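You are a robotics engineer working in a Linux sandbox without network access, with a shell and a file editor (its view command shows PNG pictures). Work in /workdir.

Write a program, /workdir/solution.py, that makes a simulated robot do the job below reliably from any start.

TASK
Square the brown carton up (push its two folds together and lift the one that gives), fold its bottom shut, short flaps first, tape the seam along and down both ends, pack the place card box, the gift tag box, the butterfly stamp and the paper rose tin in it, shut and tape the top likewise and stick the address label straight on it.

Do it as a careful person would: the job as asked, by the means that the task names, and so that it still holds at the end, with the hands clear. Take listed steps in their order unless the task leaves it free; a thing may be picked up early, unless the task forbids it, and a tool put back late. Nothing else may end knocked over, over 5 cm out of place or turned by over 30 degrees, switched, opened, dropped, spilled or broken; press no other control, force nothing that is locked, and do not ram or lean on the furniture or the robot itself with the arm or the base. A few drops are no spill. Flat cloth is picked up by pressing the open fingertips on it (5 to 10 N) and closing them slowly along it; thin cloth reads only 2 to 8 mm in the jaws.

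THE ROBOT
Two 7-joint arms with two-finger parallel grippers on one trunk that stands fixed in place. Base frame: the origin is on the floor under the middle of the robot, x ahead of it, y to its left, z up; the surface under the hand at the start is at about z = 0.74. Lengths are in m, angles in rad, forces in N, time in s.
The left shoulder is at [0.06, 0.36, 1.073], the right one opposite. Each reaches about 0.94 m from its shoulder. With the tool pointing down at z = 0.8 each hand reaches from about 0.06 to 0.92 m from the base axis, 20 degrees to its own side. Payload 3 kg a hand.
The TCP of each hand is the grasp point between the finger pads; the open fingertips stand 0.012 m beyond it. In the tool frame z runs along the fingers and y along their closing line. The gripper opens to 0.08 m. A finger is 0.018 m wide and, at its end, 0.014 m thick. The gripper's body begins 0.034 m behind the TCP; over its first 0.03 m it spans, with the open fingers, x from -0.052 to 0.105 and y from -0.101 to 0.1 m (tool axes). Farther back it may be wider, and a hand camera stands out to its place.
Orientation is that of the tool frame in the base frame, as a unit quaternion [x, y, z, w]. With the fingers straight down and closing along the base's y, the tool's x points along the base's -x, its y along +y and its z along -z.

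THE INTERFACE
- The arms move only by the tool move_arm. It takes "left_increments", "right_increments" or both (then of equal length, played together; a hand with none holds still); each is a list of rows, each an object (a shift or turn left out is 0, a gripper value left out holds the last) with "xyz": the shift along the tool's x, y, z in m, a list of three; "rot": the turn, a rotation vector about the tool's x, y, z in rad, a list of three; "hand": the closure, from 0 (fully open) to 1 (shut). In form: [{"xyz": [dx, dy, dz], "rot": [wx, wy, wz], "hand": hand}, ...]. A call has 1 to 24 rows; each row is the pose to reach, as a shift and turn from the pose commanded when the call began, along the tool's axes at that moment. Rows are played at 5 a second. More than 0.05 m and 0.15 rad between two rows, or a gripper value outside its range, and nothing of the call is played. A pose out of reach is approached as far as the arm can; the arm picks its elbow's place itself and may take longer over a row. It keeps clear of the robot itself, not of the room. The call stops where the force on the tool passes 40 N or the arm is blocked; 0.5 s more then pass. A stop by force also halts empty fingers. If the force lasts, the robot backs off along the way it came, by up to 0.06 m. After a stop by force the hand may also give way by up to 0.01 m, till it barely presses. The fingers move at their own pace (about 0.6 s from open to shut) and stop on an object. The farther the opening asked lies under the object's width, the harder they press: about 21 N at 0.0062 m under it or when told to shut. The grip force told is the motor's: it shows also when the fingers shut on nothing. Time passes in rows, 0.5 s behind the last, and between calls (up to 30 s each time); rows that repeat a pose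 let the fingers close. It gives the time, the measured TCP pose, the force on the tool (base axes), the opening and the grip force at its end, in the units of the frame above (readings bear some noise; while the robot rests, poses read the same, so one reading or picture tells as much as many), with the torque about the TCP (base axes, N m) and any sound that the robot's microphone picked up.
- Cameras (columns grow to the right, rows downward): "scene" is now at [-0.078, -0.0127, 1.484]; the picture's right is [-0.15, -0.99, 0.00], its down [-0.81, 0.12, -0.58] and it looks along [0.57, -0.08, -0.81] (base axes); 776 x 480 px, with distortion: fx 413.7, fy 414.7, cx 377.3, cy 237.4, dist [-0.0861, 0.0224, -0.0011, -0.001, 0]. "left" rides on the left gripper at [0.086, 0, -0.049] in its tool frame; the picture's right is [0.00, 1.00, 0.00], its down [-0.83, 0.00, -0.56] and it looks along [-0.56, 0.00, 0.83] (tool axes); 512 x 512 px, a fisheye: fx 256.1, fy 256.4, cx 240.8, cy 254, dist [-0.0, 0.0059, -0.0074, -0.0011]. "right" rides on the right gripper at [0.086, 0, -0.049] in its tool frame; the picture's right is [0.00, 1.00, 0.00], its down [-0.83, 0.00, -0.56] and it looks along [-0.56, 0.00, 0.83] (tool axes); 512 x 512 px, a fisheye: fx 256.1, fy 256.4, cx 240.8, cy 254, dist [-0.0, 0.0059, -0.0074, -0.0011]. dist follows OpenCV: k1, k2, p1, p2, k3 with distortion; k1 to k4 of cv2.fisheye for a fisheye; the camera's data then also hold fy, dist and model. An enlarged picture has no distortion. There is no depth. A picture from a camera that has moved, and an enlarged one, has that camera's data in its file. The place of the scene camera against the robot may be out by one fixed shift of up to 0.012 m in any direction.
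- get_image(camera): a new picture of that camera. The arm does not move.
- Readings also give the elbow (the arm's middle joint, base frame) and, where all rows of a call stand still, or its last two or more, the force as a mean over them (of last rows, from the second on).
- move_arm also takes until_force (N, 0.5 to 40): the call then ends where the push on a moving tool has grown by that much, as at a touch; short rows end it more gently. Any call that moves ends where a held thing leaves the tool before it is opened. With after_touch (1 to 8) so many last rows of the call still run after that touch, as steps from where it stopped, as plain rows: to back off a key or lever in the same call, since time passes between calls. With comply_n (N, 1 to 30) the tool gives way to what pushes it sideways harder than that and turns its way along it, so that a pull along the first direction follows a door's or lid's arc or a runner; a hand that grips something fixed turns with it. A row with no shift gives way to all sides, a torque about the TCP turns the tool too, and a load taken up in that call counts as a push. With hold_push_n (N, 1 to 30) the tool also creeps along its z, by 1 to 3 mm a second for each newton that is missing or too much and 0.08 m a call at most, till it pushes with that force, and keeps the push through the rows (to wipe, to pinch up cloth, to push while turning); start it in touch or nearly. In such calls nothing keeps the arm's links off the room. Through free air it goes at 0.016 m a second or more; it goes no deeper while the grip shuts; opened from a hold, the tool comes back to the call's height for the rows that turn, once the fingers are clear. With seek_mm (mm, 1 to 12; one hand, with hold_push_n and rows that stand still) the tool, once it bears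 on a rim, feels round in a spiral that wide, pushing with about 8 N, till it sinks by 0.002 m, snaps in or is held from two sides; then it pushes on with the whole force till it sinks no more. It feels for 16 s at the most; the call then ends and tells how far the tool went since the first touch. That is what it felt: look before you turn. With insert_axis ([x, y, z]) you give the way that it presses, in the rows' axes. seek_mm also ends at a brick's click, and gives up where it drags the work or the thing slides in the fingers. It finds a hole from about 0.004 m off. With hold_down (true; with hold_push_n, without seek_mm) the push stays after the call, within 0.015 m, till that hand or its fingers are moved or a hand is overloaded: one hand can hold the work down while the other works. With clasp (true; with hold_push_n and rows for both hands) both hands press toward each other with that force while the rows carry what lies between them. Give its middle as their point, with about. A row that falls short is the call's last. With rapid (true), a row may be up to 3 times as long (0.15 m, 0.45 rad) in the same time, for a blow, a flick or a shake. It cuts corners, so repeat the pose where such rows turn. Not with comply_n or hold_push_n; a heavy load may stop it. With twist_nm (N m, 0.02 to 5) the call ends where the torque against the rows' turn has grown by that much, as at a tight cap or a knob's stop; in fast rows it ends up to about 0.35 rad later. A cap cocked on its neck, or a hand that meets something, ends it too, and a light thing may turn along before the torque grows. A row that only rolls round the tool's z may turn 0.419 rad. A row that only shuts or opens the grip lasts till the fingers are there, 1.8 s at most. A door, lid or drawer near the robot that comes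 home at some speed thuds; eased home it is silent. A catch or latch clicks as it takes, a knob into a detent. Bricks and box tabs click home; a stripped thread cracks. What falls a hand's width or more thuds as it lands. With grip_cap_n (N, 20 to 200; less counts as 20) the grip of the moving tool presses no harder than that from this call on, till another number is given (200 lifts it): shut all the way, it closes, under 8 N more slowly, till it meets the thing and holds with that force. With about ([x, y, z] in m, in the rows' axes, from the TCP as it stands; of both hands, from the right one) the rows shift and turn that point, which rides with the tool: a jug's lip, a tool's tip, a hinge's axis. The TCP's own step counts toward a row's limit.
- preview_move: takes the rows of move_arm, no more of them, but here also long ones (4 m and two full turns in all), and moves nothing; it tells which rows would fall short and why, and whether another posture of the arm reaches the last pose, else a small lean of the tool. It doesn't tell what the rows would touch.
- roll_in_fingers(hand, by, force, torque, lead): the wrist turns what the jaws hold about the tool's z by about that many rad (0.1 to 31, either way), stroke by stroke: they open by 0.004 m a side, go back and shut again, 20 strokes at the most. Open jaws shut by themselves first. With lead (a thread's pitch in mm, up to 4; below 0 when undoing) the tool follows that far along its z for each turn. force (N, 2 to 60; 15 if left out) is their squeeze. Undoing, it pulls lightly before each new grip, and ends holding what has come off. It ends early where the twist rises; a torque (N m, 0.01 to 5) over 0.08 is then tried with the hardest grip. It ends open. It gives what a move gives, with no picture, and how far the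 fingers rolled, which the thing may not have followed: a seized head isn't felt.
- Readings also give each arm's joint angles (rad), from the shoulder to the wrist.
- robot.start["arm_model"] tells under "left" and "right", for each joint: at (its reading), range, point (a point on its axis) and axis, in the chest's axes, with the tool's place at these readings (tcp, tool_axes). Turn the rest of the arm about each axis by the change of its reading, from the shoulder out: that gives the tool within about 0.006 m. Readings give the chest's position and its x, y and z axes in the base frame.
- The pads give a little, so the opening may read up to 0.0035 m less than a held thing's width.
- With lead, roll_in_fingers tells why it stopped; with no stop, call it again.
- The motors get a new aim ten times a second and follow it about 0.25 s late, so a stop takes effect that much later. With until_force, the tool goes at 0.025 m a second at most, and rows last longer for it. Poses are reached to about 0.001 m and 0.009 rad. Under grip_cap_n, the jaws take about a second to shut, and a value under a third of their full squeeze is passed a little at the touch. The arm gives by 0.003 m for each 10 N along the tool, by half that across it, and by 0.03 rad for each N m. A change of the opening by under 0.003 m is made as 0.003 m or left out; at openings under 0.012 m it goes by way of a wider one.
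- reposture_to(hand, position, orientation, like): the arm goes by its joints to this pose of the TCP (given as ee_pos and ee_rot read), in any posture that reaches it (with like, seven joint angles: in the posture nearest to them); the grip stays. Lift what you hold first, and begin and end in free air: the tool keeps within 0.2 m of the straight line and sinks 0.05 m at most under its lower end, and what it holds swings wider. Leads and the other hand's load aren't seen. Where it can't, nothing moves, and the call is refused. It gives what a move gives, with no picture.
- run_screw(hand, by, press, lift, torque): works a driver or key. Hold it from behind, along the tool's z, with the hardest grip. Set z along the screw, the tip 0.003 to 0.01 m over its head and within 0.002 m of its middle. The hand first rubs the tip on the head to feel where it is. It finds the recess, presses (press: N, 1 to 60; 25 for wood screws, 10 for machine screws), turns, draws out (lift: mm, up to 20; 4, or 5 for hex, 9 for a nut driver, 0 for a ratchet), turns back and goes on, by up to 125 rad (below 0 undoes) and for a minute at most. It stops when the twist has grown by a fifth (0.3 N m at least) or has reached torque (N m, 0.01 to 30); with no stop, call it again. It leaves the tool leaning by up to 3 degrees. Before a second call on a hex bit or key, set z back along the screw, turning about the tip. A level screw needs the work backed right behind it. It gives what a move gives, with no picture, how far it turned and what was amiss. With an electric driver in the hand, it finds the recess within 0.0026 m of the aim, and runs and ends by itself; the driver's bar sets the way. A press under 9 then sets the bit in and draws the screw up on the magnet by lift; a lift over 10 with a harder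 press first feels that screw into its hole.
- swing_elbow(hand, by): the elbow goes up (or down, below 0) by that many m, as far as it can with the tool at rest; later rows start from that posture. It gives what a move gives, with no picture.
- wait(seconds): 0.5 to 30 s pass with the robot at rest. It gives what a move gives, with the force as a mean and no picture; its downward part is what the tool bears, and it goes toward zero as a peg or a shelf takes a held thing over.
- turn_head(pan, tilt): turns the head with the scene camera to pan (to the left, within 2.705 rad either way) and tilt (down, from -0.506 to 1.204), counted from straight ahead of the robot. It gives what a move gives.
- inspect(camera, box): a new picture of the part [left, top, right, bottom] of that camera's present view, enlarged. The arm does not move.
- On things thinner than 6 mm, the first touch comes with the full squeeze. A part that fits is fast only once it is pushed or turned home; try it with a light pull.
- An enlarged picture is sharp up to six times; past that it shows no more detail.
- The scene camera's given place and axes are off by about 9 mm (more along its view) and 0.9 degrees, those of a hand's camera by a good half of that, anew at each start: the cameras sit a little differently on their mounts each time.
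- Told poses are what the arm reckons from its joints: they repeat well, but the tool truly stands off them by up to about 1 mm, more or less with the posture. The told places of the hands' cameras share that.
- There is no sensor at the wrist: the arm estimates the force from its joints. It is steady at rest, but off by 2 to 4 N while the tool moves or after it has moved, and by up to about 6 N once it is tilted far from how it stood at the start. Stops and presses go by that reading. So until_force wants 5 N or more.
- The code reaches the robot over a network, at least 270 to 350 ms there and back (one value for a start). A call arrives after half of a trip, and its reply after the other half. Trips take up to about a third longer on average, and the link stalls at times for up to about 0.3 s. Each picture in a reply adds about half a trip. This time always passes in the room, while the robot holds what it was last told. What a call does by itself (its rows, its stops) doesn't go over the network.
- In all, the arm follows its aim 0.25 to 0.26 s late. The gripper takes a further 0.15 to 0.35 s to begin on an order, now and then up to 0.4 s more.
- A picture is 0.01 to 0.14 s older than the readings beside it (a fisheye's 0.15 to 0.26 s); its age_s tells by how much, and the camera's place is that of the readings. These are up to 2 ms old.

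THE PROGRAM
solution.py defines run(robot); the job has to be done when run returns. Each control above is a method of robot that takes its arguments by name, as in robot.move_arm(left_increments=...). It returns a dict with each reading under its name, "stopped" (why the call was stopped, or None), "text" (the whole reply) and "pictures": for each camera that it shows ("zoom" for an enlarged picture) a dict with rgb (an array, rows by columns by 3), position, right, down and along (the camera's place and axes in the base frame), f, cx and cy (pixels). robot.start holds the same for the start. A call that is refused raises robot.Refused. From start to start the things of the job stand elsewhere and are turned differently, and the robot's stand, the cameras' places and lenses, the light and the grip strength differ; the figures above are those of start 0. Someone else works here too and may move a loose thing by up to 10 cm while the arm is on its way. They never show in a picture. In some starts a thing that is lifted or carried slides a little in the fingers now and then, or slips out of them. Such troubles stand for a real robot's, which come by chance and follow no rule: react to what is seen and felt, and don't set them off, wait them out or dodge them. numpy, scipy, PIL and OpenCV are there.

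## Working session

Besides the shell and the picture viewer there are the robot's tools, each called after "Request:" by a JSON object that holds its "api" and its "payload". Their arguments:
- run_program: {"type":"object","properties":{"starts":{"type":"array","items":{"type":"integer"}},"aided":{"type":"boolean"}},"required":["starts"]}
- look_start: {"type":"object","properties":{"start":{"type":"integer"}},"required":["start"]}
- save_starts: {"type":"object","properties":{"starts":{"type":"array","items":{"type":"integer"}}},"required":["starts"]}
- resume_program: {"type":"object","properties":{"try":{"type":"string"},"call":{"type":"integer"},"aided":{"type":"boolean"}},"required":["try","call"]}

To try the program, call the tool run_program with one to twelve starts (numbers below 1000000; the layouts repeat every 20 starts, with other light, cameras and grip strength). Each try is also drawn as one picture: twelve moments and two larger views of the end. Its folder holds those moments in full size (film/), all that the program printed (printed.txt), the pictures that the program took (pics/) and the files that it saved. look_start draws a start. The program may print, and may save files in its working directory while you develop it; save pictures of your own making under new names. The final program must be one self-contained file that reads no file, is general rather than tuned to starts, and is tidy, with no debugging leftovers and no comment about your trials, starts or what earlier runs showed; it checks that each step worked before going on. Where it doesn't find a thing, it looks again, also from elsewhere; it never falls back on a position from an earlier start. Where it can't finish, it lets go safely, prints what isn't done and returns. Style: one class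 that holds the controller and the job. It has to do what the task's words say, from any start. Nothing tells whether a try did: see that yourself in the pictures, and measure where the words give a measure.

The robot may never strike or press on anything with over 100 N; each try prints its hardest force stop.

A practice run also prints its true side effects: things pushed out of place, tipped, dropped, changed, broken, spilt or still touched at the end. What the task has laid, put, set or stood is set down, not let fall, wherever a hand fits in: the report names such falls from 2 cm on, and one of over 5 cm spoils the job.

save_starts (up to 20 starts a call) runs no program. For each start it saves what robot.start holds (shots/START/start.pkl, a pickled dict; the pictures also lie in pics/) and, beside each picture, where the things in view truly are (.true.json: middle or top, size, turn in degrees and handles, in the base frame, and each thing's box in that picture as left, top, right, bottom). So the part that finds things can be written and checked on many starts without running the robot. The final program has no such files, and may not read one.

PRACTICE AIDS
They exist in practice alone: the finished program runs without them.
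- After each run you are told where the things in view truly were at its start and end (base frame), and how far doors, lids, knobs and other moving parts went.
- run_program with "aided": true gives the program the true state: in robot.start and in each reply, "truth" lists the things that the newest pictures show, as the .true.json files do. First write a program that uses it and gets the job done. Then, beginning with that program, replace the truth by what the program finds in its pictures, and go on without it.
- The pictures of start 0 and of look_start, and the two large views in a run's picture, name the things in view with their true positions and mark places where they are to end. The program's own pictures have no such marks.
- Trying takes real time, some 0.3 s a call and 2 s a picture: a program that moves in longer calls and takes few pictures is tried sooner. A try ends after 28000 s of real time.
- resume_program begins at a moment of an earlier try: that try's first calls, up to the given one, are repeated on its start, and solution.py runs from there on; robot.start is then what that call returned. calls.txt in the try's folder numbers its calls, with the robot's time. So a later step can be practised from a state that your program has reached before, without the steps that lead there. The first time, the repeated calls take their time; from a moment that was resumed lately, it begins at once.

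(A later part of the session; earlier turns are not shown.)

```bash
cd /workdir && ls && wc -l src/* && ls dev | tail -50 && cat tools/build.py
```

```text
dev
m.png
pics
runs
shots
solution.py
src
start0
tools
  264 src/00_head.py
  219 src/10_move.py
   83 src/20_see.py
  170 src/22_find.py
   65 src/25_room.py
  132 src/30_poses.py
  245 src/40_carton.py
  206 src/50_tape.py
   72 src/60_pack.py
   80 src/70_label.py
   73 src/90_run.py
 1609 total
base.py
e1.py
e10.py
e11.py
e12.py
e13.py
e14.py
e15.py
e16.py
e17.py
e18.py
e19.py
e2.py
e20.py
e21.py
e22.py
e23.py
e24.py
e25.py
e26.py
e27.py
e28.py
e3.py
e30.py
e31.py
e32.py
e4.py
e5.py
e6.py
e7.py
e8.py
e9.py
gun.py
harness.py
src_ctx11
src_ctx12
src_ctx13
src_ctx14
src_ctx9
via.py
x1.py
x2.py
x3.py
x30.py
x31.py
x32.py
x33.py
x4.py
x5.py
"""build.py final | build.py FIRST LAST [-v names] [-r run] [-x extra.py]"""
import sys,glob,base64,pickle,zlib
src=''.join(open(f).read() for f in sorted(glob.glob('/workdir/src/*.py'))); a=sys.argv[1:]
if a[0]!='final':
    opt=lambda k: a[a.index(k)+1] if k in a else None
    first,last=int(a[0]),int(a[1]); saved=None
    if opt('-r'):
        d=glob.glob('/workdir/runs/%s*'%opt('-r'))[0]; f=glob.glob(d+'/**/state_%s.pkl'%(opt('-s') or first),recursive=True)[0]; st=pickle.load(open(f,'rb'))
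        import numpy as np
        st[0].setdefault('arms',pickle.load(open(d+'/joints.pkl','rb'))[1] if glob.glob(d+'/joints.pkl') else pickle.load(open('/workdir/shots/0/start.pkl','rb'))['arm_model'])
        if st[0].get('scene'): st[0]['scene']['rgb']=np.zeros((*st[0]['scene']['rgb'].shape[:2],0),np.uint8)
        saved=base64.b64encode(pickle.dumps(st)).decode(); print('resume',d.split('/')[-1],'call',st[1])
    src+='\nFIRST,LAST,VERBOSE,SAVED=%r\n'%((first,last,(opt('-v') or '').split(','),saved),)+open('/workdir/dev/harness.py').read()
    src+=open(opt('-x')).read() if opt('-x') else '\ndef EXTRA(s): pass\n'
open('/workdir/solution.py','w').write(src); compile(src,'solution.py','exec')
```

```bash
cd /workdir && mkdir -p dev/src_ctx15 && cp src/* dev/src_ctx15/ && cat src/00_head.py
```

```text
"""Squares up, tapes, packs and labels a carton with two arms.

Lengths are in m and angles in degrees (joint angles in rad). A hand's pose is (position, Rotation) and a step
is {hand: pose}. A thing's place is (x, y, z, yaw), with z the level that it stands on. The carton's own frame
has y along its seam, so that x points away from the robot at a yaw of 0.
"""
import re

import cv2
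import numpy as np
from scipy.ndimage import map_coordinates, median_filter
from scipy.optimize import least_squares
from scipy.spatial.transform import Rotation

X, Y, Z = np.eye(3)
SIDE = {'left': 1, 'right': -1}
OTHER = {'left': 'right', 'right': 'left'}
AXES = ('right', 'down', 'along')
TABLE = 0.74
SHOULDER = np.array([0.06, 0.36, 1.073])  # the left one
END, FLANK = 0.113, 0.078  # half the carton's length and width
BOTTOM_UP, UPRIGHT = 0.127, 0.053  # how high the middle of its walls is, standing on its flaps or on its bottom
HINGE, LID = 0.0465, 0.053  # how far the short flaps' creases and the shut flaps' faces are from that middle
FEEDER = 0.075  # how high the label lies in its own frame
DROOP = 0.01  # how much lower the gun's handle is when the gun lies upside down
SPREAD = 44  # how far long flaps lean out after they have been bent level
TIP, TIP_EDGE, WRIST = np.array([(0, 0, 0.0123), (0.0088, 0, 0.0123), (0, 0, -0.207)])  # in the tool frame


def unit(v):
    return np.asarray(v, float) / np.linalg.norm(v)


def turn(axis, angle):
    return Rotation.from_rotvec(unit(axis) * np.radians(angle))


def heading(yaw):
    return turn(Z, yaw).apply(X)


def wrap(angle, period=360):
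    return (angle + period / 2) % period - period / 2


def frame(z, x):
    """The tool frame with its fingers along z and its camera toward x."""
    z = unit(z)
    x = unit(x - z * (x @ z))
    return Rotation.from_matrix(np.c_[x, np.cross(z, x), z])


DOWN = frame(-Z, -X)


def bring(part, point, attitude):
    """The pose that brings a part of the tool to a point."""
    return np.asarray(point, float) - attitude.apply(part), attitude


def blend(pose, other, share):
    """The pose at a share of the straight way from one pose to another."""
    spin = (pose[1].inv() * other[1]).as_rotvec()
    return pose[0] + share * (other[0] - pose[0]), pose[1] * Rotation.from_rotvec(share * spin)


def rows_through(start, steps, pace=0.045):
    """Rows that take the hands from one step through others in straight lines, by pace m at the most."""
    last, rows = start, []
    for step in steps:
        goal = {**last, **step}
        count = max(1, *(int(np.ceil(max(np.linalg.norm(goal[hand][0] - point) / pace,
                                         (attitude.inv() * goal[hand][1]).magnitude() / 0.14)))
                         for hand, (point, attitude) in last.items()))
        rows += [{hand: blend(last[hand], goal[hand], k / count) for hand in start} for k in range(1, count + 1)]
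        last = rows[-1]
    return rows


def apart(place, other):
    """The distance between places, with a degree of yaw counted as 2 mm."""
    return np.linalg.norm((place - other) * (1, 1, 0, 0.002), axis=-1)


def spot(place, points):
    """Points of a thing's frame in the base frame."""
    return place[:3] + turn(Z, place[3]).apply(points)


def placed(place, step):
    """A step of a thing's frame in the base frame."""
    return {hand: (spot(place, point), turn(Z, place[3]) * attitude) for hand, (point, attitude) in step.items()}


def course(place, steps):
    return [placed(place, step) for step in steps]


def within(place, inner):
    """A place of a thing's frame in the base frame."""
    return np.append(spot(place, inner[:3]), place[3] + inner[3])


def shifted(step, shift):
    return {hand: (point + shift, attitude) for hand, (point, attitude) in step.items()}


def backed(step, way):
    """A step drawn back along the fingers."""
    return {hand: bring(way * Z, *pose) for hand, pose in step.items()}


def wrist(hand, pose):
    """Where the wrist is from its shoulder."""
    return pose[0] + pose[1].apply(WRIST) - SHOULDER * (1, SIDE[hand], 1)


def overhead(step, height=1.05):
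    """A step raised to a height, and drawn forward or inward where a wrist would be too near a shoulder."""
    raised = {}
    for hand, (point, attitude) in step.items():
        x, y, _ = wrist(hand, (point, attitude))
        clear_x, clear_y = np.sqrt(np.maximum(0.36 ** 2 - np.square([y, x]), 0))
        forward, inward = max(clear_x - x, 0), max(clear_y - SIDE[hand] * y - 2 * SHOULDER[1], 0)
        raised[hand] = (point + (forward, SIDE[hand] * inward, max(height - point[2], 0)), attitude)
    return raised


def edge(start, end, z, drop=0.0, count=8):
    """Outline rows (point, outward normal, height of the face below) of an edge with the thing on its left."""
    (x0, y0), (x1, y1) = start, end
    normal = unit([y1 - y0, x0 - x1, 0])
    return np.array([[x0 + (x1 - x0) * t, y0 + (y1 - y0) * t, z, *normal, drop]
                     for t in (np.arange(count) + 1) / (count + 1)])


def block(x0, x1, y0, y1, z, drop=0.0, count=8):
    corners = [(x0, y0), (x1, y0), (x1, y1), (x0, y1)]
    return np.vstack([edge(corners[i - 1], corners[i], z, drop, count) for i in range(4)])


def disc(x, y, radius, z, drop=0.0, count=24):
    normals = [heading(360 * k / count) for k in range(count)]
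    return np.array([[x + radius * n[0], y + radius * n[1], z, *n, drop] for n in normals])


def lying(reach, *angles):
    """Corners of the carton on its side, for each angle of its end walls. Its middle counts where it is held."""
    return [np.array([(x, y - 0.8 * up[1], 0.003 + z) + k * up for x in (-BOTTOM_UP, reach) for k in (0, 1)
                      for y, z in ((-END, 0), (END, 0), (-0.108, 0.006 * k - 0.003), (0.108, 0.006 * k - 0.003))])
            for up in (turn(X, -angle).apply(-0.15 * Y) for angle in angles)]


def standing(mid, fold, short_flaps=False):
    """Corners of the standing carton for each shear that it may have.

    Its long flaps are folded in by an angle, and its short ones may still stand up."""
    rim = (0.0765 - 0.075 * np.sin(np.radians(fold)), 0.108, mid + 0.051 + 0.075 * np.cos(np.radians(fold)))
    corners = [rim] + [(x, y, z) for x, y in ((FLANK, 0.108), (0.073, END)) for z in (0.002, mid + 0.05)]
    if short_flaps:
        corners.append((0.072, END, mid + 0.122))
    return [np.array([(a * x, b * y + shear * a * x, z) for x, y, z in corners for a in (-1, 1) for b in (-1, 1)])
            for shear in (-0.04, 0, 0.04)]


def leaning(outline, angle):
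    """An outline drawn on a sheet that rises along x at that angle."""
    rise = turn(Y, -angle)
    return np.c_[rise.apply(outline[:, :3]), rise.apply(outline[:, 3:6]), outline[:, 6]]


def handle(end):
    """The outline of the gun's handle, from its butt to where it goes out of sight."""
    return np.vstack([edge((-0.055, -0.011), (end, -0.011), 0.04, 0.022), edge((end, 0.011), (-0.055, 0.011), 0.04, 0.022),
                      edge((-0.0615, 0.008), (-0.0615, -0.008), 0.039, 0.02)])


# What is looked for: its colour and its outline in its own frame.
LOOKS = {
    'flat carton': ('brown', np.vstack([
        edge((0.127, -0.26), (0.127, -0.04), 0.011, 0.008, 9), edge((0.127, -0.04), (0.127, 0.11), 0.004, 0.004, 6),
        edge((-0.127, 0.11), (-0.127, -0.11), 0.006, 0.006, 9), edge((-0.125, -0.11), (-0.125, -0.26), 0.009, 0.005, 6),
        edge((0.05, 0.111), (-0.05, 0.111), 0.008, 0.008, 10), edge((-0.05, -0.261), (0.05, -0.261), 0.012, 0.008, 10)])),
    'gun': ('red', np.vstack([handle(0.07), disc(0.1268, 0.026, 0.036, 0.054)])),
    'upturned gun': ('red', leaning(np.vstack([handle(0.04), disc(0.1268, -0.026, 0.036, 0.053, count=36)[22:33]]), 5.5)
                     - DROOP * np.eye(7)[2]),
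    'label': ('light', np.vstack([
        edge((-0.025, -0.038), (0.057, -0.038), 0.075), edge((0.057, -0.038), (0.057, 0.038), 0.075),
        edge((0.057, 0.038), (-0.025, 0.038), 0.075)])),
    'laid label': ('light', block(-0.057, 0.057, -0.038, 0.038, FEEDER)),
    'feeder': ('dark', block(-0.039, 0.079, -0.06, 0.06, 0.075, 0.075)),
    'board': ('dark', block(-0.095, 0.095, -0.13, 0.13, 0.006, 0.006)),
    'table edge': ('light', edge((0, 0.4), (0, -0.4), 0, count=40)),
    'wall': ('dark', edge((0.4, 0), (-0.25, 0), 0, count=50)),
    'leaflet': ('brown', leaning(np.vstack([
        disc(0.049, 0.104, 0.04, 0, count=12), block(0.006, 0.079, -0.146, -0.049, 0, count=3)]
        + [disc(0.138, y, 0.036, 0, count=10) for y in (0.15, 0.05, -0.05)]), 67)),
    'place card box': ('purple', block(-0.05, 0.05, -0.0275, 0.0275, 0.032, 0.032)),
    'gift tag box': ('green', block(-0.0425, 0.0425, -0.025, 0.025, 0.028, 0.028)),
    'butterfly stamp': ('brown', block(-0.025, 0.025, -0.025, 0.025, 0.026, 0.022)),
    'paper rose tin': ('pink', disc(0, 0, 0.026, 0.032, 0.032)),
    'finger pads': ('dark', np.vstack([
        edge((0.0063, 0.041), (0.0063, 0.051), 0.0123, count=5), edge((-0.0055, 0.04), (0.0063, 0.04), 0.0123, count=5),
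        edge((0.0063, -0.051), (0.0063, -0.041), 0.0123, count=5), edge((0.0063, -0.04), (-0.0055, -0.04), 0.0123, count=5)])),
}
# By how much each may be turned from where it is expected, and the least share of its outline that has to show.
SEARCH = {'flat carton': (40, 0.3), 'gun': (35, 0.45), 'upturned gun': (35, 0.45), 'label': (15, 0.6), 'feeder': (45, 0.35), 'board': (90, 0.35),
          'table edge': (15, 0.4), 'leaflet': (25, 0.15), 'place card box': (90, 0.35), 'gift tag box': (90, 0.22),
          'butterfly stamp': (45, 0.4), 'paper rose tin': (0, 0.35), 'carton': (30, 0.38), 'laid label': (30, 0.4)}
# Hue (degrees from red toward yellow) and the saturation from which a pixel counts fully.
HUES = {'brown': (31, 0.35), 'red': (0, 0.45), 'purple': (-94, 0.13), 'green': (90, 0.16), 'pink': (-24, 0.25)}

# What is packed, in order: its length, width and height.
GOODS = {'place card box': (0.1, 0.055, 0.032), 'gift tag box': (0.085, 0.05, 0.028),
         'butterfly stamp': (0.05, 0.05, 0.026), 'paper rose tin': (0.052, 0.052, 0.032)}

LOOKS.update({f'tipped {name}': (LOOKS[name][0], block(-a / 2, a / 2, -c / 2, c / 2, 0.94 * b, 0.9 * b))
              for name, (a, b, c) in GOODS.items()})
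SEARCH.update({f'tipped {name}': (90, 0.22) for name in GOODS})

# How each is packed: the hand's pitch, where it grips along the thing, and the thing's x and z in the carton.
# The hand fits in on the middle line only, and the short flaps swing in beside it, so the things are stacked.
STOWAGE = {'place card box': (30, 0.014, -0.012, 0.003), 'gift tag box': (25, 0, -0.012, 0.035),
           'butterfly stamp': (25, 0, -0.04, 0.063), 'paper rose tin': (10, 0, 0.016, 0.063)}

# How the carton is clasped for each quarter turn: its extent (x from, x to, z from, z to) about the middle of its
# walls, the point (x, z) on the end walls that is held, and the roll of the hands at the start.
STAND_UP = ((-0.127, 0.127, -0.078, 0.078), (-0.018, 0.045), -45)
LAY_DOWN = ((-0.078, 0.078, -0.127, 0.053), (-0.045, 0.018), -45)
SET_UPRIGHT = ((-0.127, 0.053, -0.078, 0.078), (-0.052, 0.046), -90)
# The hand's tilt and grasp point, in the gun's frame, at which the palm keeps the heavy nose from sinking.
GUN_HELD = (34.2, (0.057, 0, 0.0378))
GUN_SPAN = 0.31  # how far from its shoulder the wrist has to be for that
HANDLE = 0.022
HANG = 40  # how far from plumb the pads' friction holds a gun that hangs by its butt
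ROLLER, NOSE, BUTT = np.array([(0.2357, -0.0314, 0.029), (0.247, 0, 0), (-0.045, 0, 0.029)])
# The label's place in the carton's frame: along the seam, in the middle of the front flap, by then the far one.
LABEL_PLACE = np.array([0.038, 0, UPRIGHT + LID - FEEDER, 90])

# The joint angles at rest, from the shoulder out, and the leeway at a limit over which its strain falls to a third.
AT_REST = (-1.58, 0.59, 1.7, 2.04, -0.62, 1.26, 0.37)
LEEWAY = 0.1

# The room that things take, as blocks (x from, x to, y from, y to, height) in their own frames.
BULK = {
    'gun': [(-0.063, 0.08, -0.012, 0.012, 0.044), (0.075, 0.179, 0.004, 0.048, 0.058),
            (0.09, 0.164, -0.012, 0.064, 0.058), (0.105, 0.149, -0.026, 0.078, 0.058), (0.16, 0.247, -0.044, 0.0, 0.056)],
    'flat carton': [(-0.127, 0.127, -0.26, 0.11, 0.012)],
    'carton': [(-FLANK, FLANK, -END, END, 0.22)],
    'open carton': [(-0.13, 0.13, -0.108, 0.108, 0.157), (-FLANK, FLANK, -0.117, 0.117, 0.177)],
    'site': [(-x, x, -y, y, 0) for x, y in ((0.137, 0.05), (0.1, 0.1), (0.05, 0.137))],
    'feeder': [(-0.057, 0.079, -0.06, 0.06, 0.077)],
    'board': [(-0.095, 0.095, -0.13, 0.13, 0.006)],
    'table edge': [(-1, 0, -1, 1, 0)],
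    'leaflet': [(0.014 * k, 0.2, -0.21, 0.21, 0.033 * (k + 1)) for k in range(8)],
    **{name: [(-a / 2, a / 2, -b / 2, b / 2, c)] for name, (a, b, c) in GOODS.items()},
}
# The hand and the wrist as balls (x, y, z, radius) in the tool frame.
HAND = np.array([(0, y, 0, 0.012) for y in (-0.025, 0.025)]
                + [(0, y, z, 0.026) for y in (-0.08, -0.04, 0, 0.04, 0.08) for z in (-0.057, -0.084)]
                + [(-0.036, 0, -0.055, 0.018), (0.09, 0, -0.065, 0.023)]
                + [(0, y, -0.128, 0.028) for y in (-0.075, -0.05, 0.05, 0.075)]
                + [(0, 0, -z, 0.045) for z in (0.13, 0.17, 0.21, 0.25)])
```

```bash
cd /workdir && cat src/10_move.py src/20_see.py
```

```text
class CartonPacker:
    def __init__(self, robot):
        self.robot = robot
        self.state = dict(robot.start)
        self.arms = robot.start['arm_model']
        self.aim = {hand: self.pose(hand) for hand in SIDE}
        self.places = {}
        self.whites = {}
        self.mounts = {camera: (np.zeros(3), Rotation.identity()) for camera in ('scene', *SIDE)}
        self.shapes = []  # those that the carton may have by now
        self.outsets = {hand: self.joints(hand) for hand in SIDE}  # the postures in which the arms began their last steps
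        self.jams = []  # outsets from which a hand fell short in the present action
        self.held = {}  # what each hand carries or holds down
        self.stray = None  # what has slipped out of a hand and is not found yet
        self.scene = None
        self.wall = None  # the y at which the table ends at the wall on the right
        self.gun_home = self.gun_left = None  # where the gun belongs, and where the hand last left it
        self.lowering = None  # the steps that lay the gun down when it hangs from the hand

    # ------------------------------------------------------------------ moving

    def call(self, control, **arguments):
        try:
            reply = getattr(self.robot, control)(**arguments)
        except self.robot.Refused as refusal:
            raise RuntimeError(f'{control} was refused: {refusal}') from refusal
        self.state.update(reply)
        return reply

    def pose(self, hand):
        return np.array(self.state[f'{hand}_ee_pos']), Rotation.from_quat(self.state[f'{hand}_ee_rot'])

    def force(self, hand):
        return np.array(self.state[f'{hand}_force'])

    def gap(self, hand):
        return self.state[f'{hand}_finger_gap']

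    def joints(self, hand):
        return np.array([self.state[f'{hand}_joint angles']])

    def arrived(self, hand):
        """Whether the hand is at its aim, allowing for how far the arm gives under load."""
        (point, attitude), (aim, aimed) = self.pose(hand), self.aim[hand]
        return (np.linalg.norm(point - aim) < 0.006 + np.linalg.norm(self.force(hand)) / 2200
                and (attitude.inv() * aimed).magnitude() < 0.08)

    def increments(self, hands, steps, **closure):
        """Steps as the robot takes them: from the present aim and along the tool's axes."""
        rows = {}
        for hand in hands:
            origin, back = self.aim[hand][0], self.aim[hand][1].inv()
            rows[f'{hand}_increments'] = [
                {'xyz': back.apply(step[hand][0] - origin).tolist(), 'rot': (back * step[hand][1]).as_rotvec().tolist(),
                 **closure} for step in steps if hand in step]
        return rows

    def move(self, *steps, pace=0.045, gap=None, dwell=0, roughly=False, **options):
        """Goes through the steps in straight lines, pace m a row.

        Returns False if until_force ended it or if, going roughly, a hand fell short."""
        hands = [hand for hand in SIDE if any(hand in step for step in steps)]
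        rows = rows_through({hand: self.aim[hand] for hand in hands}, steps, pace)
        rows += rows[-1:] * dwell
        closure = {} if gap is None else {'hand': 1 - gap / 0.08}
        for first in range(0, len(rows), 24):
            batch = rows[first:first + 24]
            stopped = self.call('move_arm', **self.increments(hands, batch, **closure), **options)['stopped'] or ''
            self.aim.update(batch[-1])
            short = [hand for hand in hands if not self.arrived(hand)]
            if stopped or short:
                self.aim.update({hand: self.pose(hand) for hand in hands})
            self.check_loads(stopped)
            if 'left the tool' in stopped:  # it was only brushed, not carried
                row = int(re.search(r'row (\d+)', stopped)[1])
                return self.move(*rows[first + row - 1:], pace=pace, gap=gap, roughly=roughly, **options)
            if 'until_force' in options if stopped else short and roughly:
                return False
            if stopped or short:
                self.jams += [(hand, self.outsets[hand]) for hand in short]
                raise RuntimeError(stopped or f'the {short[0]} hand fell short of its pose')
        return True

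    def check_loads(self, stopped):
        """Raises if a thing has slipped out of a hand, and notes where that was."""
        widths = {'gun': HANDLE, **{name: size[1] for name, size in GOODS.items()}}
        for hand, name in list(self.held.items()):
            if self.gap(hand) < widths.get(name, 0) - 0.008 or ('left the tool' in stopped and f'{hand} hand' in stopped):
                del self.held[hand]
                self.stray, self.lowering, self.places[name] = name, None, np.append(self.pose(hand)[0][:2], (TABLE, 0))
                raise RuntimeError(f'the {name} slipped out of the {hand} hand')

    def shift(self, hands, by, **options):
        return self.move(shifted({hand: self.aim[hand] for hand in hands}, by), **options)

    def grip(self, hand, gap, **options):
        self.move({hand: self.aim[hand]}, gap=gap, dwell=3, **options)

    def press(self, hand, direction, force, most):
        """Goes on along a direction until the hand is pushed back with that force, and tells how far it went."""
        free, gone = self.force(hand), 0.0
        while (missing := force - (free - self.force(hand)) @ direction) > 0:
            if gone > most:
                raise RuntimeError(f'the {hand} hand found nothing to press on')
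            stride = np.clip(missing / 2200, 0.0008, 0.003)
            self.shift([hand], stride * direction)
            gone += stride
        return gone

    def repose(self, hand, pose, like):
        """Goes through free air by the joints, into the posture nearest to the given one. Tells whether it can."""
        try:
            reply = self.robot.reposture_to(hand=hand, position=pose[0].tolist(), orientation=pose[1].as_quat().tolist(),
                                            like=list(like))
        except self.robot.Refused:
            return False
        self.state.update(reply)
        self.aim[hand] = self.pose(hand)
        self.check_loads(reply['stopped'] or '')
        if reply['stopped']:
            raise RuntimeError(reply['stopped'])
        return True

    def toward(self, hand, joints, pose):
        """Brings rows of joint angles nearer to a pose by the least change, as the robot does.

        Also tells what leeway each had: at the joints' limits, to keep the elbow up and out of view, to keep the
        arm off the wall on its right, and between the bulges of its forearm and its shoulder."""
        arm, side = self.arms[hand], SIDE[hand]
        spin, shift, points, axes = np.eye(3), np.array(self.state['chest position']), [], []
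        for point, axis, angles in zip(arm['point'], arm['axis'], (joints - arm['at']).T):
            points.append(shift + spin @ point)
            axes.append(spin @ unit(axis))
            spin = spin @ Rotation.from_rotvec(np.outer(angles, unit(axis))).as_matrix()
            shift = points[-1] - spin @ point
        tcp, attitude = shift + spin @ arm['tcp'], Rotation.from_matrix(spin @ np.transpose(arm['tool_axes']))
        miss = np.c_[pose[0] - tcp, (pose[1] * attitude.inv()).as_rotvec()]
        slopes = np.stack([np.hstack(np.broadcast_arrays(np.cross(axis, tcp - point), axis))
                           for point, axis in zip(points, axes)], 1)
        change = (slopes @ np.linalg.solve(slopes.swapaxes(1, 2) @ slopes + 1e-4 * np.eye(6), miss[..., None]))[..., 0]
        (low, high), elbow = np.transpose(arm['range']), points[3]
        forearm = points[5] + axes[4] * ((elbow - points[5]) * axes[4]).sum(1, keepdims=True)
        bulges = np.min([np.linalg.norm(points[5] - side * 0.09 * axes[5] - points[1] + out * axes[1], axis=1)
                         for out in (-0.075, 0.075)], axis=0)
        leeway = np.c_[joints - low, high - joints, 3 * (side * elbow[:, 1] - 0.15), 3 * (elbow[:, 2] - 1),
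                       6 * (np.minimum(elbow[:, 1] - 0.015, forearm[:, 1]) - self.wall - 0.01), 6 * (bulges - 0.13),
                       1 - 20 * np.linalg.norm(miss, axis=1)]
        return joints + change / np.maximum(np.abs(change).max(1, keepdims=True) / 0.5, 1), leeway

    def strain(self, hand, joints, pose, steps):
        """How near the arm comes to its limits on its way from a pose through the steps, for each posture to start in.

        Each limit that it reaches counts as 1; those that it passes count more, and so does a jam from that posture.
        As the arm may swing its elbow a little otherwise, the postures on either side count too."""
        jammed = sum(np.abs(joints - outset).max(1) < 0.5 for other, outset in self.jams if other == hand)
        least, joints = np.inf, np.vstack([joints + swing * np.eye(7)[2] for swing in (-0.2, 0, 0.2)])
        for row in rows_through({hand: pose}, steps):
            joints, leeway = self.toward(hand, self.toward(hand, joints, row[hand])[0], row[hand])
            least = np.minimum(least, leeway)
        strain = (np.exp(-np.maximum(least, 0) / LEEWAY) - np.minimum(least, 0) / LEEWAY).sum(1)
        return np.average(np.minimum(strain, 12).reshape(3, -1), axis=0, weights=(1, 4, 1)) + 2 * jammed

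    def prepare(self, hand, pose, steps, most=np.inf):
        """Goes to a pose in another posture if the arm has too little leeway to take the steps from there as it is.

        No joint turns by more than most for that."""
        self.outsets[hand] = self.joints(hand)
        as_it_is = self.strain(hand, self.joints(hand), self.aim[hand], [{hand: pose}, *steps])[0]
        if as_it_is < 0.2:
            return
        low, high = np.clip(np.transpose(self.arms[hand]['range']), self.joints(hand) - most, self.joints(hand) + most)
        postures = np.random.default_rng(0).uniform(low, high, (400, 7))
        for _ in range(25):
            postures, leeway = self.toward(hand, np.clip(postures, low, high), pose)
        postures = postures[(leeway.min(1) > 0) & (leeway[:, -1] > 0.9)]
        if not len(postures):
            return
        strain = self.strain(hand, postures, pose, [{hand: pose}, *steps])
        strain += 0.02 * np.abs(postures - self.joints(hand)).sum(1) + (postures[:, 1] < -0.6)  # shoulder turned over
        while strain.min() < as_it_is - 0.05:
            best = postures[strain.argmin()]
            if self.repose(hand, pose, best):
                self.outsets[hand] = self.joints(hand)
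                return
            strain[np.abs(postures - best).max(1) < 0.5] = np.inf

    def carry(self, hand, *steps):
        """Takes a load through the steps: with the elbow swung if need be, or else from higher up in another posture."""
        self.prepare(hand, self.aim[hand], steps, most=0.8)
        if self.strain(hand, self.joints(hand), self.aim[hand], steps)[0] > 2.5:
            self.rise([hand], 1.15)
            self.prepare(hand, overhead(steps[0], 1.15)[hand], steps)
        self.move(steps[0], *steps)

    def rise(self, hands, height=1.05):
        low = {hand: self.aim[hand] for hand in hands if self.aim[hand][0][2] < height - 0.005}
        if low and not self.move(overhead(low, height), roughly=True):
            if min(self.aim[hand][0][2] for hand in low) < height - 0.06:
                raise RuntimeError('a hand cannot be raised')

    def rest(self, hands=tuple(SIDE)):
        """Takes the empty hands up and to the sides, out of the scene camera's view of the work."""
        hands = [hand for hand in hands if hand not in self.held]
        if not hands:
            return
        homes = {hand: (np.array([0.6, 0.4 * SIDE[hand], 1.08]), DOWN) for hand in hands}
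        raised = overhead({hand: self.aim[hand] for hand in hands}, 1.08)
        self.move(raised, raised, {hand: (point + SIDE[hand] * np.clip(0.25 - SIDE[hand] * point[1], 0, 0.1) * Y, attitude)
                                   for hand, (point, attitude) in raised.items()}, roughly=True)
        for hand in hands:
            if self.aim[hand][0][2] < 1.0:
                self.move(overhead({hand: self.aim[hand]}, 1.08), roughly=True)
            far = np.abs(self.joints(hand) - AT_REST).max() > 0.6
            if far and not self.repose(hand, homes[hand], AT_REST):
                self.move({hand: (homes[hand][0], self.aim[hand][1])}, roughly=True)
                self.repose(hand, homes[hand], AT_REST)
        self.move(homes)

    # ------------------------------------------------------------------ seeing

    @staticmethod
    def project(picture, points):
        """Columns and rows at which points of the base frame show."""
        rays = points - picture['position']
        x, y, z = (rays @ picture[axis] for axis in AXES)
        k = picture.get('dist')
        if picture.get('model') == 'fisheye':
            r = np.hypot(x, y) + 1e-9
            t = np.arctan2(r, z)
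            t2 = t * t
            gain = t * (1 + t2 * (k[0] + t2 * (k[1] + t2 * (k[2] + t2 * k[3])))) / r
            x, y = x * gain, y * gain
        else:
            x, y = x / np.maximum(z, 1e-3), y / np.maximum(z, 1e-3)
            if k is not None:
                r2 = np.minimum(x * x + y * y, 2.0)
                gain = 1 + r2 * (k[0] + r2 * (k[1] + r2 * k[4]))
                x, y = (x * gain + 2 * k[2] * x * y + k[3] * (r2 + 2 * x * x),
                        y * gain + k[2] * (r2 + 2 * y * y) + 2 * k[3] * x * y)
        return np.array([picture['cx'] + picture['f'] * x, picture['cy'] + picture.get('fy', picture['f']) * y])

    def sample(self, picture, image, points):
        columns, rows = self.project(picture, points)
        return map_coordinates(image, [rows, columns], order=1, mode='nearest')

    def white_of(self, picture):
        """The colour that the table has in this picture."""
        grid = np.array([[x, y, TABLE] for x in np.arange(0.35, 0.85, 0.01) for y in np.arange(-0.7, 0.7, 0.01)])
        columns, rows = np.round(self.project(picture, grid)).astype(int)
        height, width = picture['rgb'].shape[:2]
        seen = (columns >= 0) & (columns < width) & (rows >= 0) & (rows < height)
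        pixels = picture['rgb'][rows[seen], columns[seen]].astype(np.float32)
        pixels = pixels[(pixels.max(1) < 252) & (pixels.min(1) > 0.72 * pixels.max(1))]
        return np.median(pixels[pixels.sum(1) >= np.median(pixels.sum(1))], axis=0)

    @staticmethod
    def layer(picture, colour):
        """An image that rises by about 1 across the border of a patch of that colour."""
        rgb = cv2.GaussianBlur(picture['rgb'].astype(np.float32), (0, 0), 0.7) / picture['white']
        value = rgb.mean(2)
        if colour in ('light', 'dark'):
            light = np.log(value + 0.25) / 0.6
            return cv2.morphologyEx(light, cv2.MORPH_CLOSE, np.ones((5, 5))) if colour == 'light' else -light
        hue, saturation = HUES[colour]
        red, green, blue = np.moveaxis(rgb, 2, 0)
        chroma = (red - (green + blue) / 2 + 0.866j * (green - blue)) * np.exp(-1j * np.radians(hue)) / (value + 0.1)
        return np.clip((chroma.real - 1.6 * np.abs(chroma.imag)) / saturation, 0, 1)

    def fit(self, picture, look, place, span, step=0.008):
        """Moves an outline within span of a place, in ever finer steps, to where it borders its colour best.

        Returns that place and the share of the outline that the picture bears out."""
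        colour, outline = look
        image, rim = self.layer(picture, colour), self.places.get('table edge')
        place, span = np.array(place, float), np.array(span, float)
        radius = np.hypot(outline[:, 0], outline[:, 1]).max()
        pixel = np.linalg.norm(place[:3] + outline[:, :3].mean(0) - picture['position']) / picture['f']
        slack = max(min(step, 0.005), pixel)

        def scores(places, depth):
            spin = np.exp(1j * np.radians(places[:, 3:]))
            points = (outline[:, 0] + 1j * outline[:, 1]) * spin + places[:, :1] + 1j * places[:, 1:2]
            normals = (outline[:, 3] + 1j * outline[:, 4]) * spin
            facing = ((complex(*picture['position'][:2]) - points) / normals).real > 0
            points = np.dstack([points.real, points.imag, outline[:, 2] - facing * outline[:, 6] + places[:, 2:3]])
            normals = depth * np.dstack([normals.real, normals.imag, outline[:, 5] + 0 * normals.real])
            rise = self.sample(picture, image, points - normals) - self.sample(picture, image, points + normals)
            if colour == 'brown' and rim is not None:  # the table's front is brown as well
                rise *= (points + normals - rim[:3]) @ heading(rim[3]) > 0.002
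            return np.clip(rise, -1, 1).mean(1)

        while step > 0.0002:
            steps = np.array([step, step, step, np.degrees(step / radius)])
            axes = [np.arange(-n, n + 1) * s for n, s in zip(np.ceil(span / steps - 1e-6), steps)]
            places = place + np.stack(np.meshgrid(*axes), -1).reshape(-1, 4)
            batches = np.array_split(places, len(places) // 4000 + 1)
            depths = {max(0.8 * step, pixel), max(0.8 * step, slack)}
            place = places[np.argmax(np.concatenate([sum(scores(batch, depth) for depth in depths) for batch in batches]))]
            span, step = np.where(span > 0, 1.5 * steps, 0), step / 2
        return place, scores(place[None], max(0.003, 2 * pixel))[0]
```

```bash
cd /workdir && cat src/22_find.py src/25_room.py
```

```text
    def look(self, camera, near=None):
        """A picture with its camera's place put right; the scene camera's is enlarged if a place is given."""
        if near is None:
            picture = dict(self.call('get_image', camera=camera)['pictures'][camera])
        else:
            columns, rows = self.project(self.scene, near[:3] + 0.1 * Z)
            height, width = self.scene['rgb'].shape[:2]
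            left, top = int(np.clip(columns - 150, 0, width - 300)), int(np.clip(rows - 110, 0, height - 220))
            picture = dict(self.call('inspect', camera=camera, box=[left, top, left + 300, top + 220])['pictures']['zoom'])
        shift, spin = self.mounts[camera]
        picture['position'] = picture['position'] + (self.pose(camera)[1].apply(shift) if camera in SIDE else shift)
        picture.update({axis: spin.apply(picture[axis]) for axis in AXES})
        if camera not in self.whites:
            self.whites[camera] = self.white_of(picture)
        picture['white'] = self.whites[camera]
        if camera == 'scene' and near is None:
            self.scene = picture
        return picture

    def silhouette(self, picture, corners):
        """The outline that the carton shows in a picture if it has these corners."""
        place, rows = self.places['carton'], []
        eye = turn(Z, -place[3]).apply(picture['position'] - place[:3])
        ring = corners[cv2.convexHull(np.float32(self.project(picture, spot(place, corners)).T), returnPoints=False).ravel()]
        for start, end in zip(ring, np.roll(ring, -1, axis=0)):
            normal = unit(np.cross(end - start, start - eye))
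            normal *= np.sign(normal @ (start - corners.mean(0)))
            count = int(np.linalg.norm(end - start) / 0.012)
            rows += [[*point, *normal, 0] for point in np.linspace(start, end, count + 2)[1:-1]]
        return 'brown', np.array(rows)

    def see(self, name, picture, reach=0.12, shown=1.0):
        """Finds a thing near where it was, else within reach of there. Tells whether it shows.

        shown is the share of it that is expected to be in view."""
        turned, least = SEARCH[name]
        looks = [self.silhouette(picture, shape) for shape in self.shapes] if name == 'carton' else [LOOKS[name]]

        def near(place):
            return max((self.fit(picture, look, place, (0.015, 0.015, 0, min(turned, 8)), 0.005) for look in looks),
                       key=lambda fitted: fitted[1])

        place, score = near(self.places[name])
        if score < 0.65 or apart(place, self.places[name]) > 0.014:
            look = looks[len(looks) // 2]
            step = 0.005 + 0.045 * np.hypot(look[1][:, 0], look[1][:, 1]).max()
            other, better = near(self.fit(picture, look, self.places[name], (reach, reach, 0, turned), step)[0])
            if better > score + 0.03:
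                place, score = other, better
        if score >= least * shown:
            self.places[name] = place
        return score >= least * shown

    def view(self, hand, name):
        """The step from which a hand's camera looks down on a thing."""
        middle = spot(self.places[name], LOOKS[name][1][:, :3].mean(0) if name in LOOKS else (0, 0, 0))
        return {hand: (np.array([max(middle[0] + 0.03, 0.42), middle[1], 0.94 if name in LOOKS else 1.1]), DOWN)}

    def find(self, name):
        """Finds a thing with the scene camera, and failing that with the hands drawn aside or from above."""
        if self.see(name, self.look('scene', self.places[name])):
            return self.places[name]
        self.rest()
        if not self.see(name, self.look('scene'), 0.2):
            hand = 'left' if self.places[name][1] > 0.05 else 'right'
            self.move(shifted(self.view(hand, name), 0.12 * Z))
            shows = self.see(name, self.look(hand), 0.2)
            self.rest()
            if not shows:
                raise RuntimeError(f'the {name} is not to be seen')
        return self.places[name]

    def lie(self, picture, reach, step):
        """Finds the stray thing within reach, on the table or on the board. Returns the look that fits how it lies."""
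        fits = {name: self.fit(picture, LOOKS[name], self.places[self.stray],
                               (reach, reach, 0, 180 if self.stray == 'gun' else turned), step)
                for name, (turned, _) in SEARCH.items() if name.endswith(self.stray)}
        name = max(fits, key=lambda name: fits[name][1])
        place = self.places[name] = self.places[self.stray] = fits[name][0]
        on_board = self.room(np.array([(0, 0, -0.01, 0)]), place[None], ['board'])[0] < 0
        place[2] = TABLE + BULK['board'][0][4] * on_board
        return name

    def find_stray(self):
        """Finds what has slipped out of a hand and puts it right, so that it can be gripped again."""
        name = self.lie(self.look('scene'), 0.25, 0.012 if self.stray == 'gun' else 0.008)
        if self.room(self.beads(LOOKS[name][1]), self.find(name)[None], ['table edge'])[0] < -0.15:
            raise RuntimeError(f'the {name} has fallen off the table')
        if self.stray != 'gun':
            self.lay_flat(name)
        elif name != 'gun' or apart(self.places['gun'], self.gun_left) > 0.06:
            self.retrieve_gun(name)
        else:
            self.gun_left = self.places['gun']
        self.stray = None

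    def calibrate_hand(self, hand, earlier):
        """Finds how a hand's camera sits on its mount from the open fingers' pads, which stay dark in two pictures."""
        picture, (point, attitude) = self.look(hand), self.pose(hand)
        picture['rgb'] = np.maximum(picture['rgb'], earlier['rgb'])
        picture.update({axis: attitude.inv().apply(picture[axis]) for axis in AXES},
                       position=attitude.inv().apply(picture['position'] - point))
        place, score = self.fit(picture, LOOKS['finger pads'], np.zeros(4), (0.014, 0.011, 0.014, 0), 0.001)
        if score < 0.6:
            raise RuntimeError(f'the {hand} finger pads do not show')
        self.mounts[hand] = (self.mounts[hand][0] - place[:3], Rotation.identity())

    def calibrate_scene(self, names):
        """Shifts and turns the scene camera until it shows these things where the hands' cameras found them."""
        picture, true, shown = self.look('scene'), [], []
        for name in names:
            place, score = self.fit(picture, LOOKS[name], self.places[name], (0.04, 0.04, 0, 3), 0.005)
            if score >= SEARCH[name][1]:
                points = LOOKS[name][1][::4, :3] if name not in GOODS else [(0, 0, GOODS[name][2])] * 3
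                true.append(spot(self.places[name], points))
                shown.append(self.project(picture, spot(place, points)))

        def misses(mount):
            moved = {**picture, **{axis: Rotation.from_rotvec(mount[3:]).apply(picture[axis]) for axis in AXES},
                     'position': picture['position'] + mount[:3]}
            return np.append(self.project(moved, np.vstack(true)) - np.hstack(shown), mount / 0.012)

        mount = least_squares(misses, np.zeros(6), x_scale=0.01, loss='soft_l1').x
        self.mounts['scene'] = (mount[:3], Rotation.from_rotvec(mount[3:]))

    def sweep(self):
        """Finds all things in one picture of the scene, each where it belongs beside the flat carton."""
        picture, missing = self.look('scene'), []
        self.places['flat carton'] = np.array([0.5, 0.1, TABLE, 0])
        for name, beside, offset, reach in (
                ('flat carton', 'flat carton', (0, 0, 0), 0.3), ('gun', 'flat carton', (-0.05, -0.38, 0), 0.2),
                ('feeder', 'flat carton', (0, -0.56, 0), 0.22), ('board', 'flat carton', (0.07, 0.33, 0), 0.2),
                ('leaflet', 'flat carton', (0.24, -0.05, 0), 0.16), ('table edge', 'flat carton', (-0.17, 0, 0), 0.1),
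                *((name, 'board', (0, 0, 0.006), 0.2) for name in GOODS)):
            self.places[name] = np.append(self.places[beside][:3] + offset, 0)
            if not self.see(name, picture, reach):
                missing.append(name)
        self.places['label'] = max((self.fit(picture, LOOKS['label'], self.places['feeder'] + (0, 0, 0, quarter),
                                             (0.02, 0.02, 0, 12), 0.005) for quarter in (-90, 0, 90)),
                                   key=lambda found: found[1])[0]
        return missing

    def survey(self):
        """Finds all things from afar, measures them from close by and calibrates the cameras."""
        self.call('turn_head', pan=0.0, tilt=0.95)
        self.rest()
        missing = self.sweep()
        for name in missing:
            self.find(name)
        earlier = {hand: self.look(hand) for hand in SIDE}
        views = {**self.view('left', 'board'), **self.view('right', 'gun')}
        self.move({hand: (np.append(point[:2], 1.08), DOWN) for hand, (point, _) in views.items()}, views, gap=0.08)
        measured = []
        for hand, names in (('left', ('board', *GOODS)), ('right', ('gun', 'label'))):
            self.calibrate_hand(hand, earlier[hand])
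            picture = self.look(hand)
            measured += [name for name in names if self.see(name, picture, 0.12)]
        self.move(shifted(views, 0.1 * Z), self.view('right', 'flat carton'))
        if self.see('flat carton', self.look('right')):
            measured.append('flat carton')
        self.rest()
        self.calibrate_scene(measured)
        picture = self.look('scene')
        for name in set(self.places) - set(measured):
            self.see(name, picture, 0.04)
        self.places['feeder'] = self.places['label']
        beyond = (0.6, self.places['feeder'][1] - 0.42, TABLE, 0)
        self.wall = self.fit(picture, LOOKS['wall'], beyond, (0, 0.13, 0, 2), 0.005)[0][1]
        self.gun_home = self.gun_left = self.places['gun']

    # ------------------------------------------------------------------ finding room

    @staticmethod
    def swept(steps, balls=HAND):
        """The balls that the hands fill in these steps."""
        return np.vstack([np.c_[point + attitude.apply(balls[:, :3]), balls[:, 3]]
                          for step in steps for point, attitude in step.values()])

    @staticmethod
    def beads(outline):
        return np.c_[outline[:, :3], np.zeros(len(outline))]

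    def around_carton(self):
        return [name for name in BULK if name in self.places and name not in ('flat carton', 'carton', 'site', 'table edge')]

    @staticmethod
    def clearance(balls, places, there, blocks):
        """How far balls that are put at each of the places stay from blocks: 0.03 at most, below 0 if they overlap."""
        least = np.full(len(places), 0.03)
        origins = (places[:, 0] - there[0] + 1j * (places[:, 1] - there[1])) * np.exp(-1j * np.radians(there[3]))
        spins = np.exp(1j * np.radians(places[:, 3] - there[3]))
        for x0, x1, y0, y1, height in blocks:
            over = np.maximum(places[0, 2] + balls[:, 2] - there[2] - height, 0)
            low = over - balls[:, 3] < 0.03
            if low.any():
                points = origins[:, None] + spins[:, None] * (balls[low, 0] + 1j * balls[low, 1])
                beside = np.abs(points - np.clip(points.real, x0, x1) - 1j * np.clip(points.imag, y0, y1))
                inside = np.min([points.real - x0, x1 - points.real, points.imag - y0, y1 - points.imag], axis=0)
                away = np.hypot(beside, over[low]) - np.maximum(inside, 0) * (over[low] == 0)
                least = np.minimum(least, (away - balls[low, 3]).min(1))
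        return least

    def room(self, balls, places, names):
        """How far balls of a thing's frame stay from the named things, with that thing at each of the places."""
        return np.min([self.clearance(balls, places, self.places[name], BULK[name]) for name in names], axis=0)

    def room_left(self, name, places, balls):
        """How far balls of the base frame stay from a thing if that is put at each of the places."""
        origins = -np.exp(-1j * np.radians(places[:, 3])) * (places[:, 0] + 1j * places[:, 1])
        return self.clearance(balls, np.c_[origins.real, origins.imag, -places[:, 2:]], np.zeros(4), BULK[name])

    def room_to_slide(self, outline, start, places, names):
        """The room that an outline has at each of the places, and on its straight way there."""
        return np.min([self.room(self.beads(outline), start + share * (places - start), names) + leeway
                       for share, leeway in ((0.33, 0.008), (0.67, 0.008), (1, 0.002))], axis=0)

    @staticmethod
    def cramp(steps, places, least):
        """By how much a wrist comes nearer to its shoulder than least, if the hands take the steps at each place."""
        origins, spins = places[:, 0] + 1j * places[:, 1], np.exp(1j * np.radians(places[:, 3]))
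        spans = [np.abs(origins + spins * complex(*(point + attitude.apply(WRIST))[:2])
                        - complex(SHOULDER[0], SIDE[hand] * SHOULDER[1]))
                 for step in steps for hand, (point, attitude) in step.items()]
        return np.maximum(least - np.min(spans, axis=0), 0)

    @staticmethod
    def roomiest(places, room, strain):
        """The place with the most room for the least strain. The last few millimetres of room count most."""
        return places[np.argmax(np.minimum(room, 0.02) + 4 * np.minimum(room - 0.008, 0) - strain)]

    @staticmethod
    def grid(place, x, y, yaw):
        """All places that lie off a place by one of the offsets each in x, y and yaw."""
        return place + np.stack(np.meshgrid(x, y, 0, yaw), -1).reshape(-1, 4)
```

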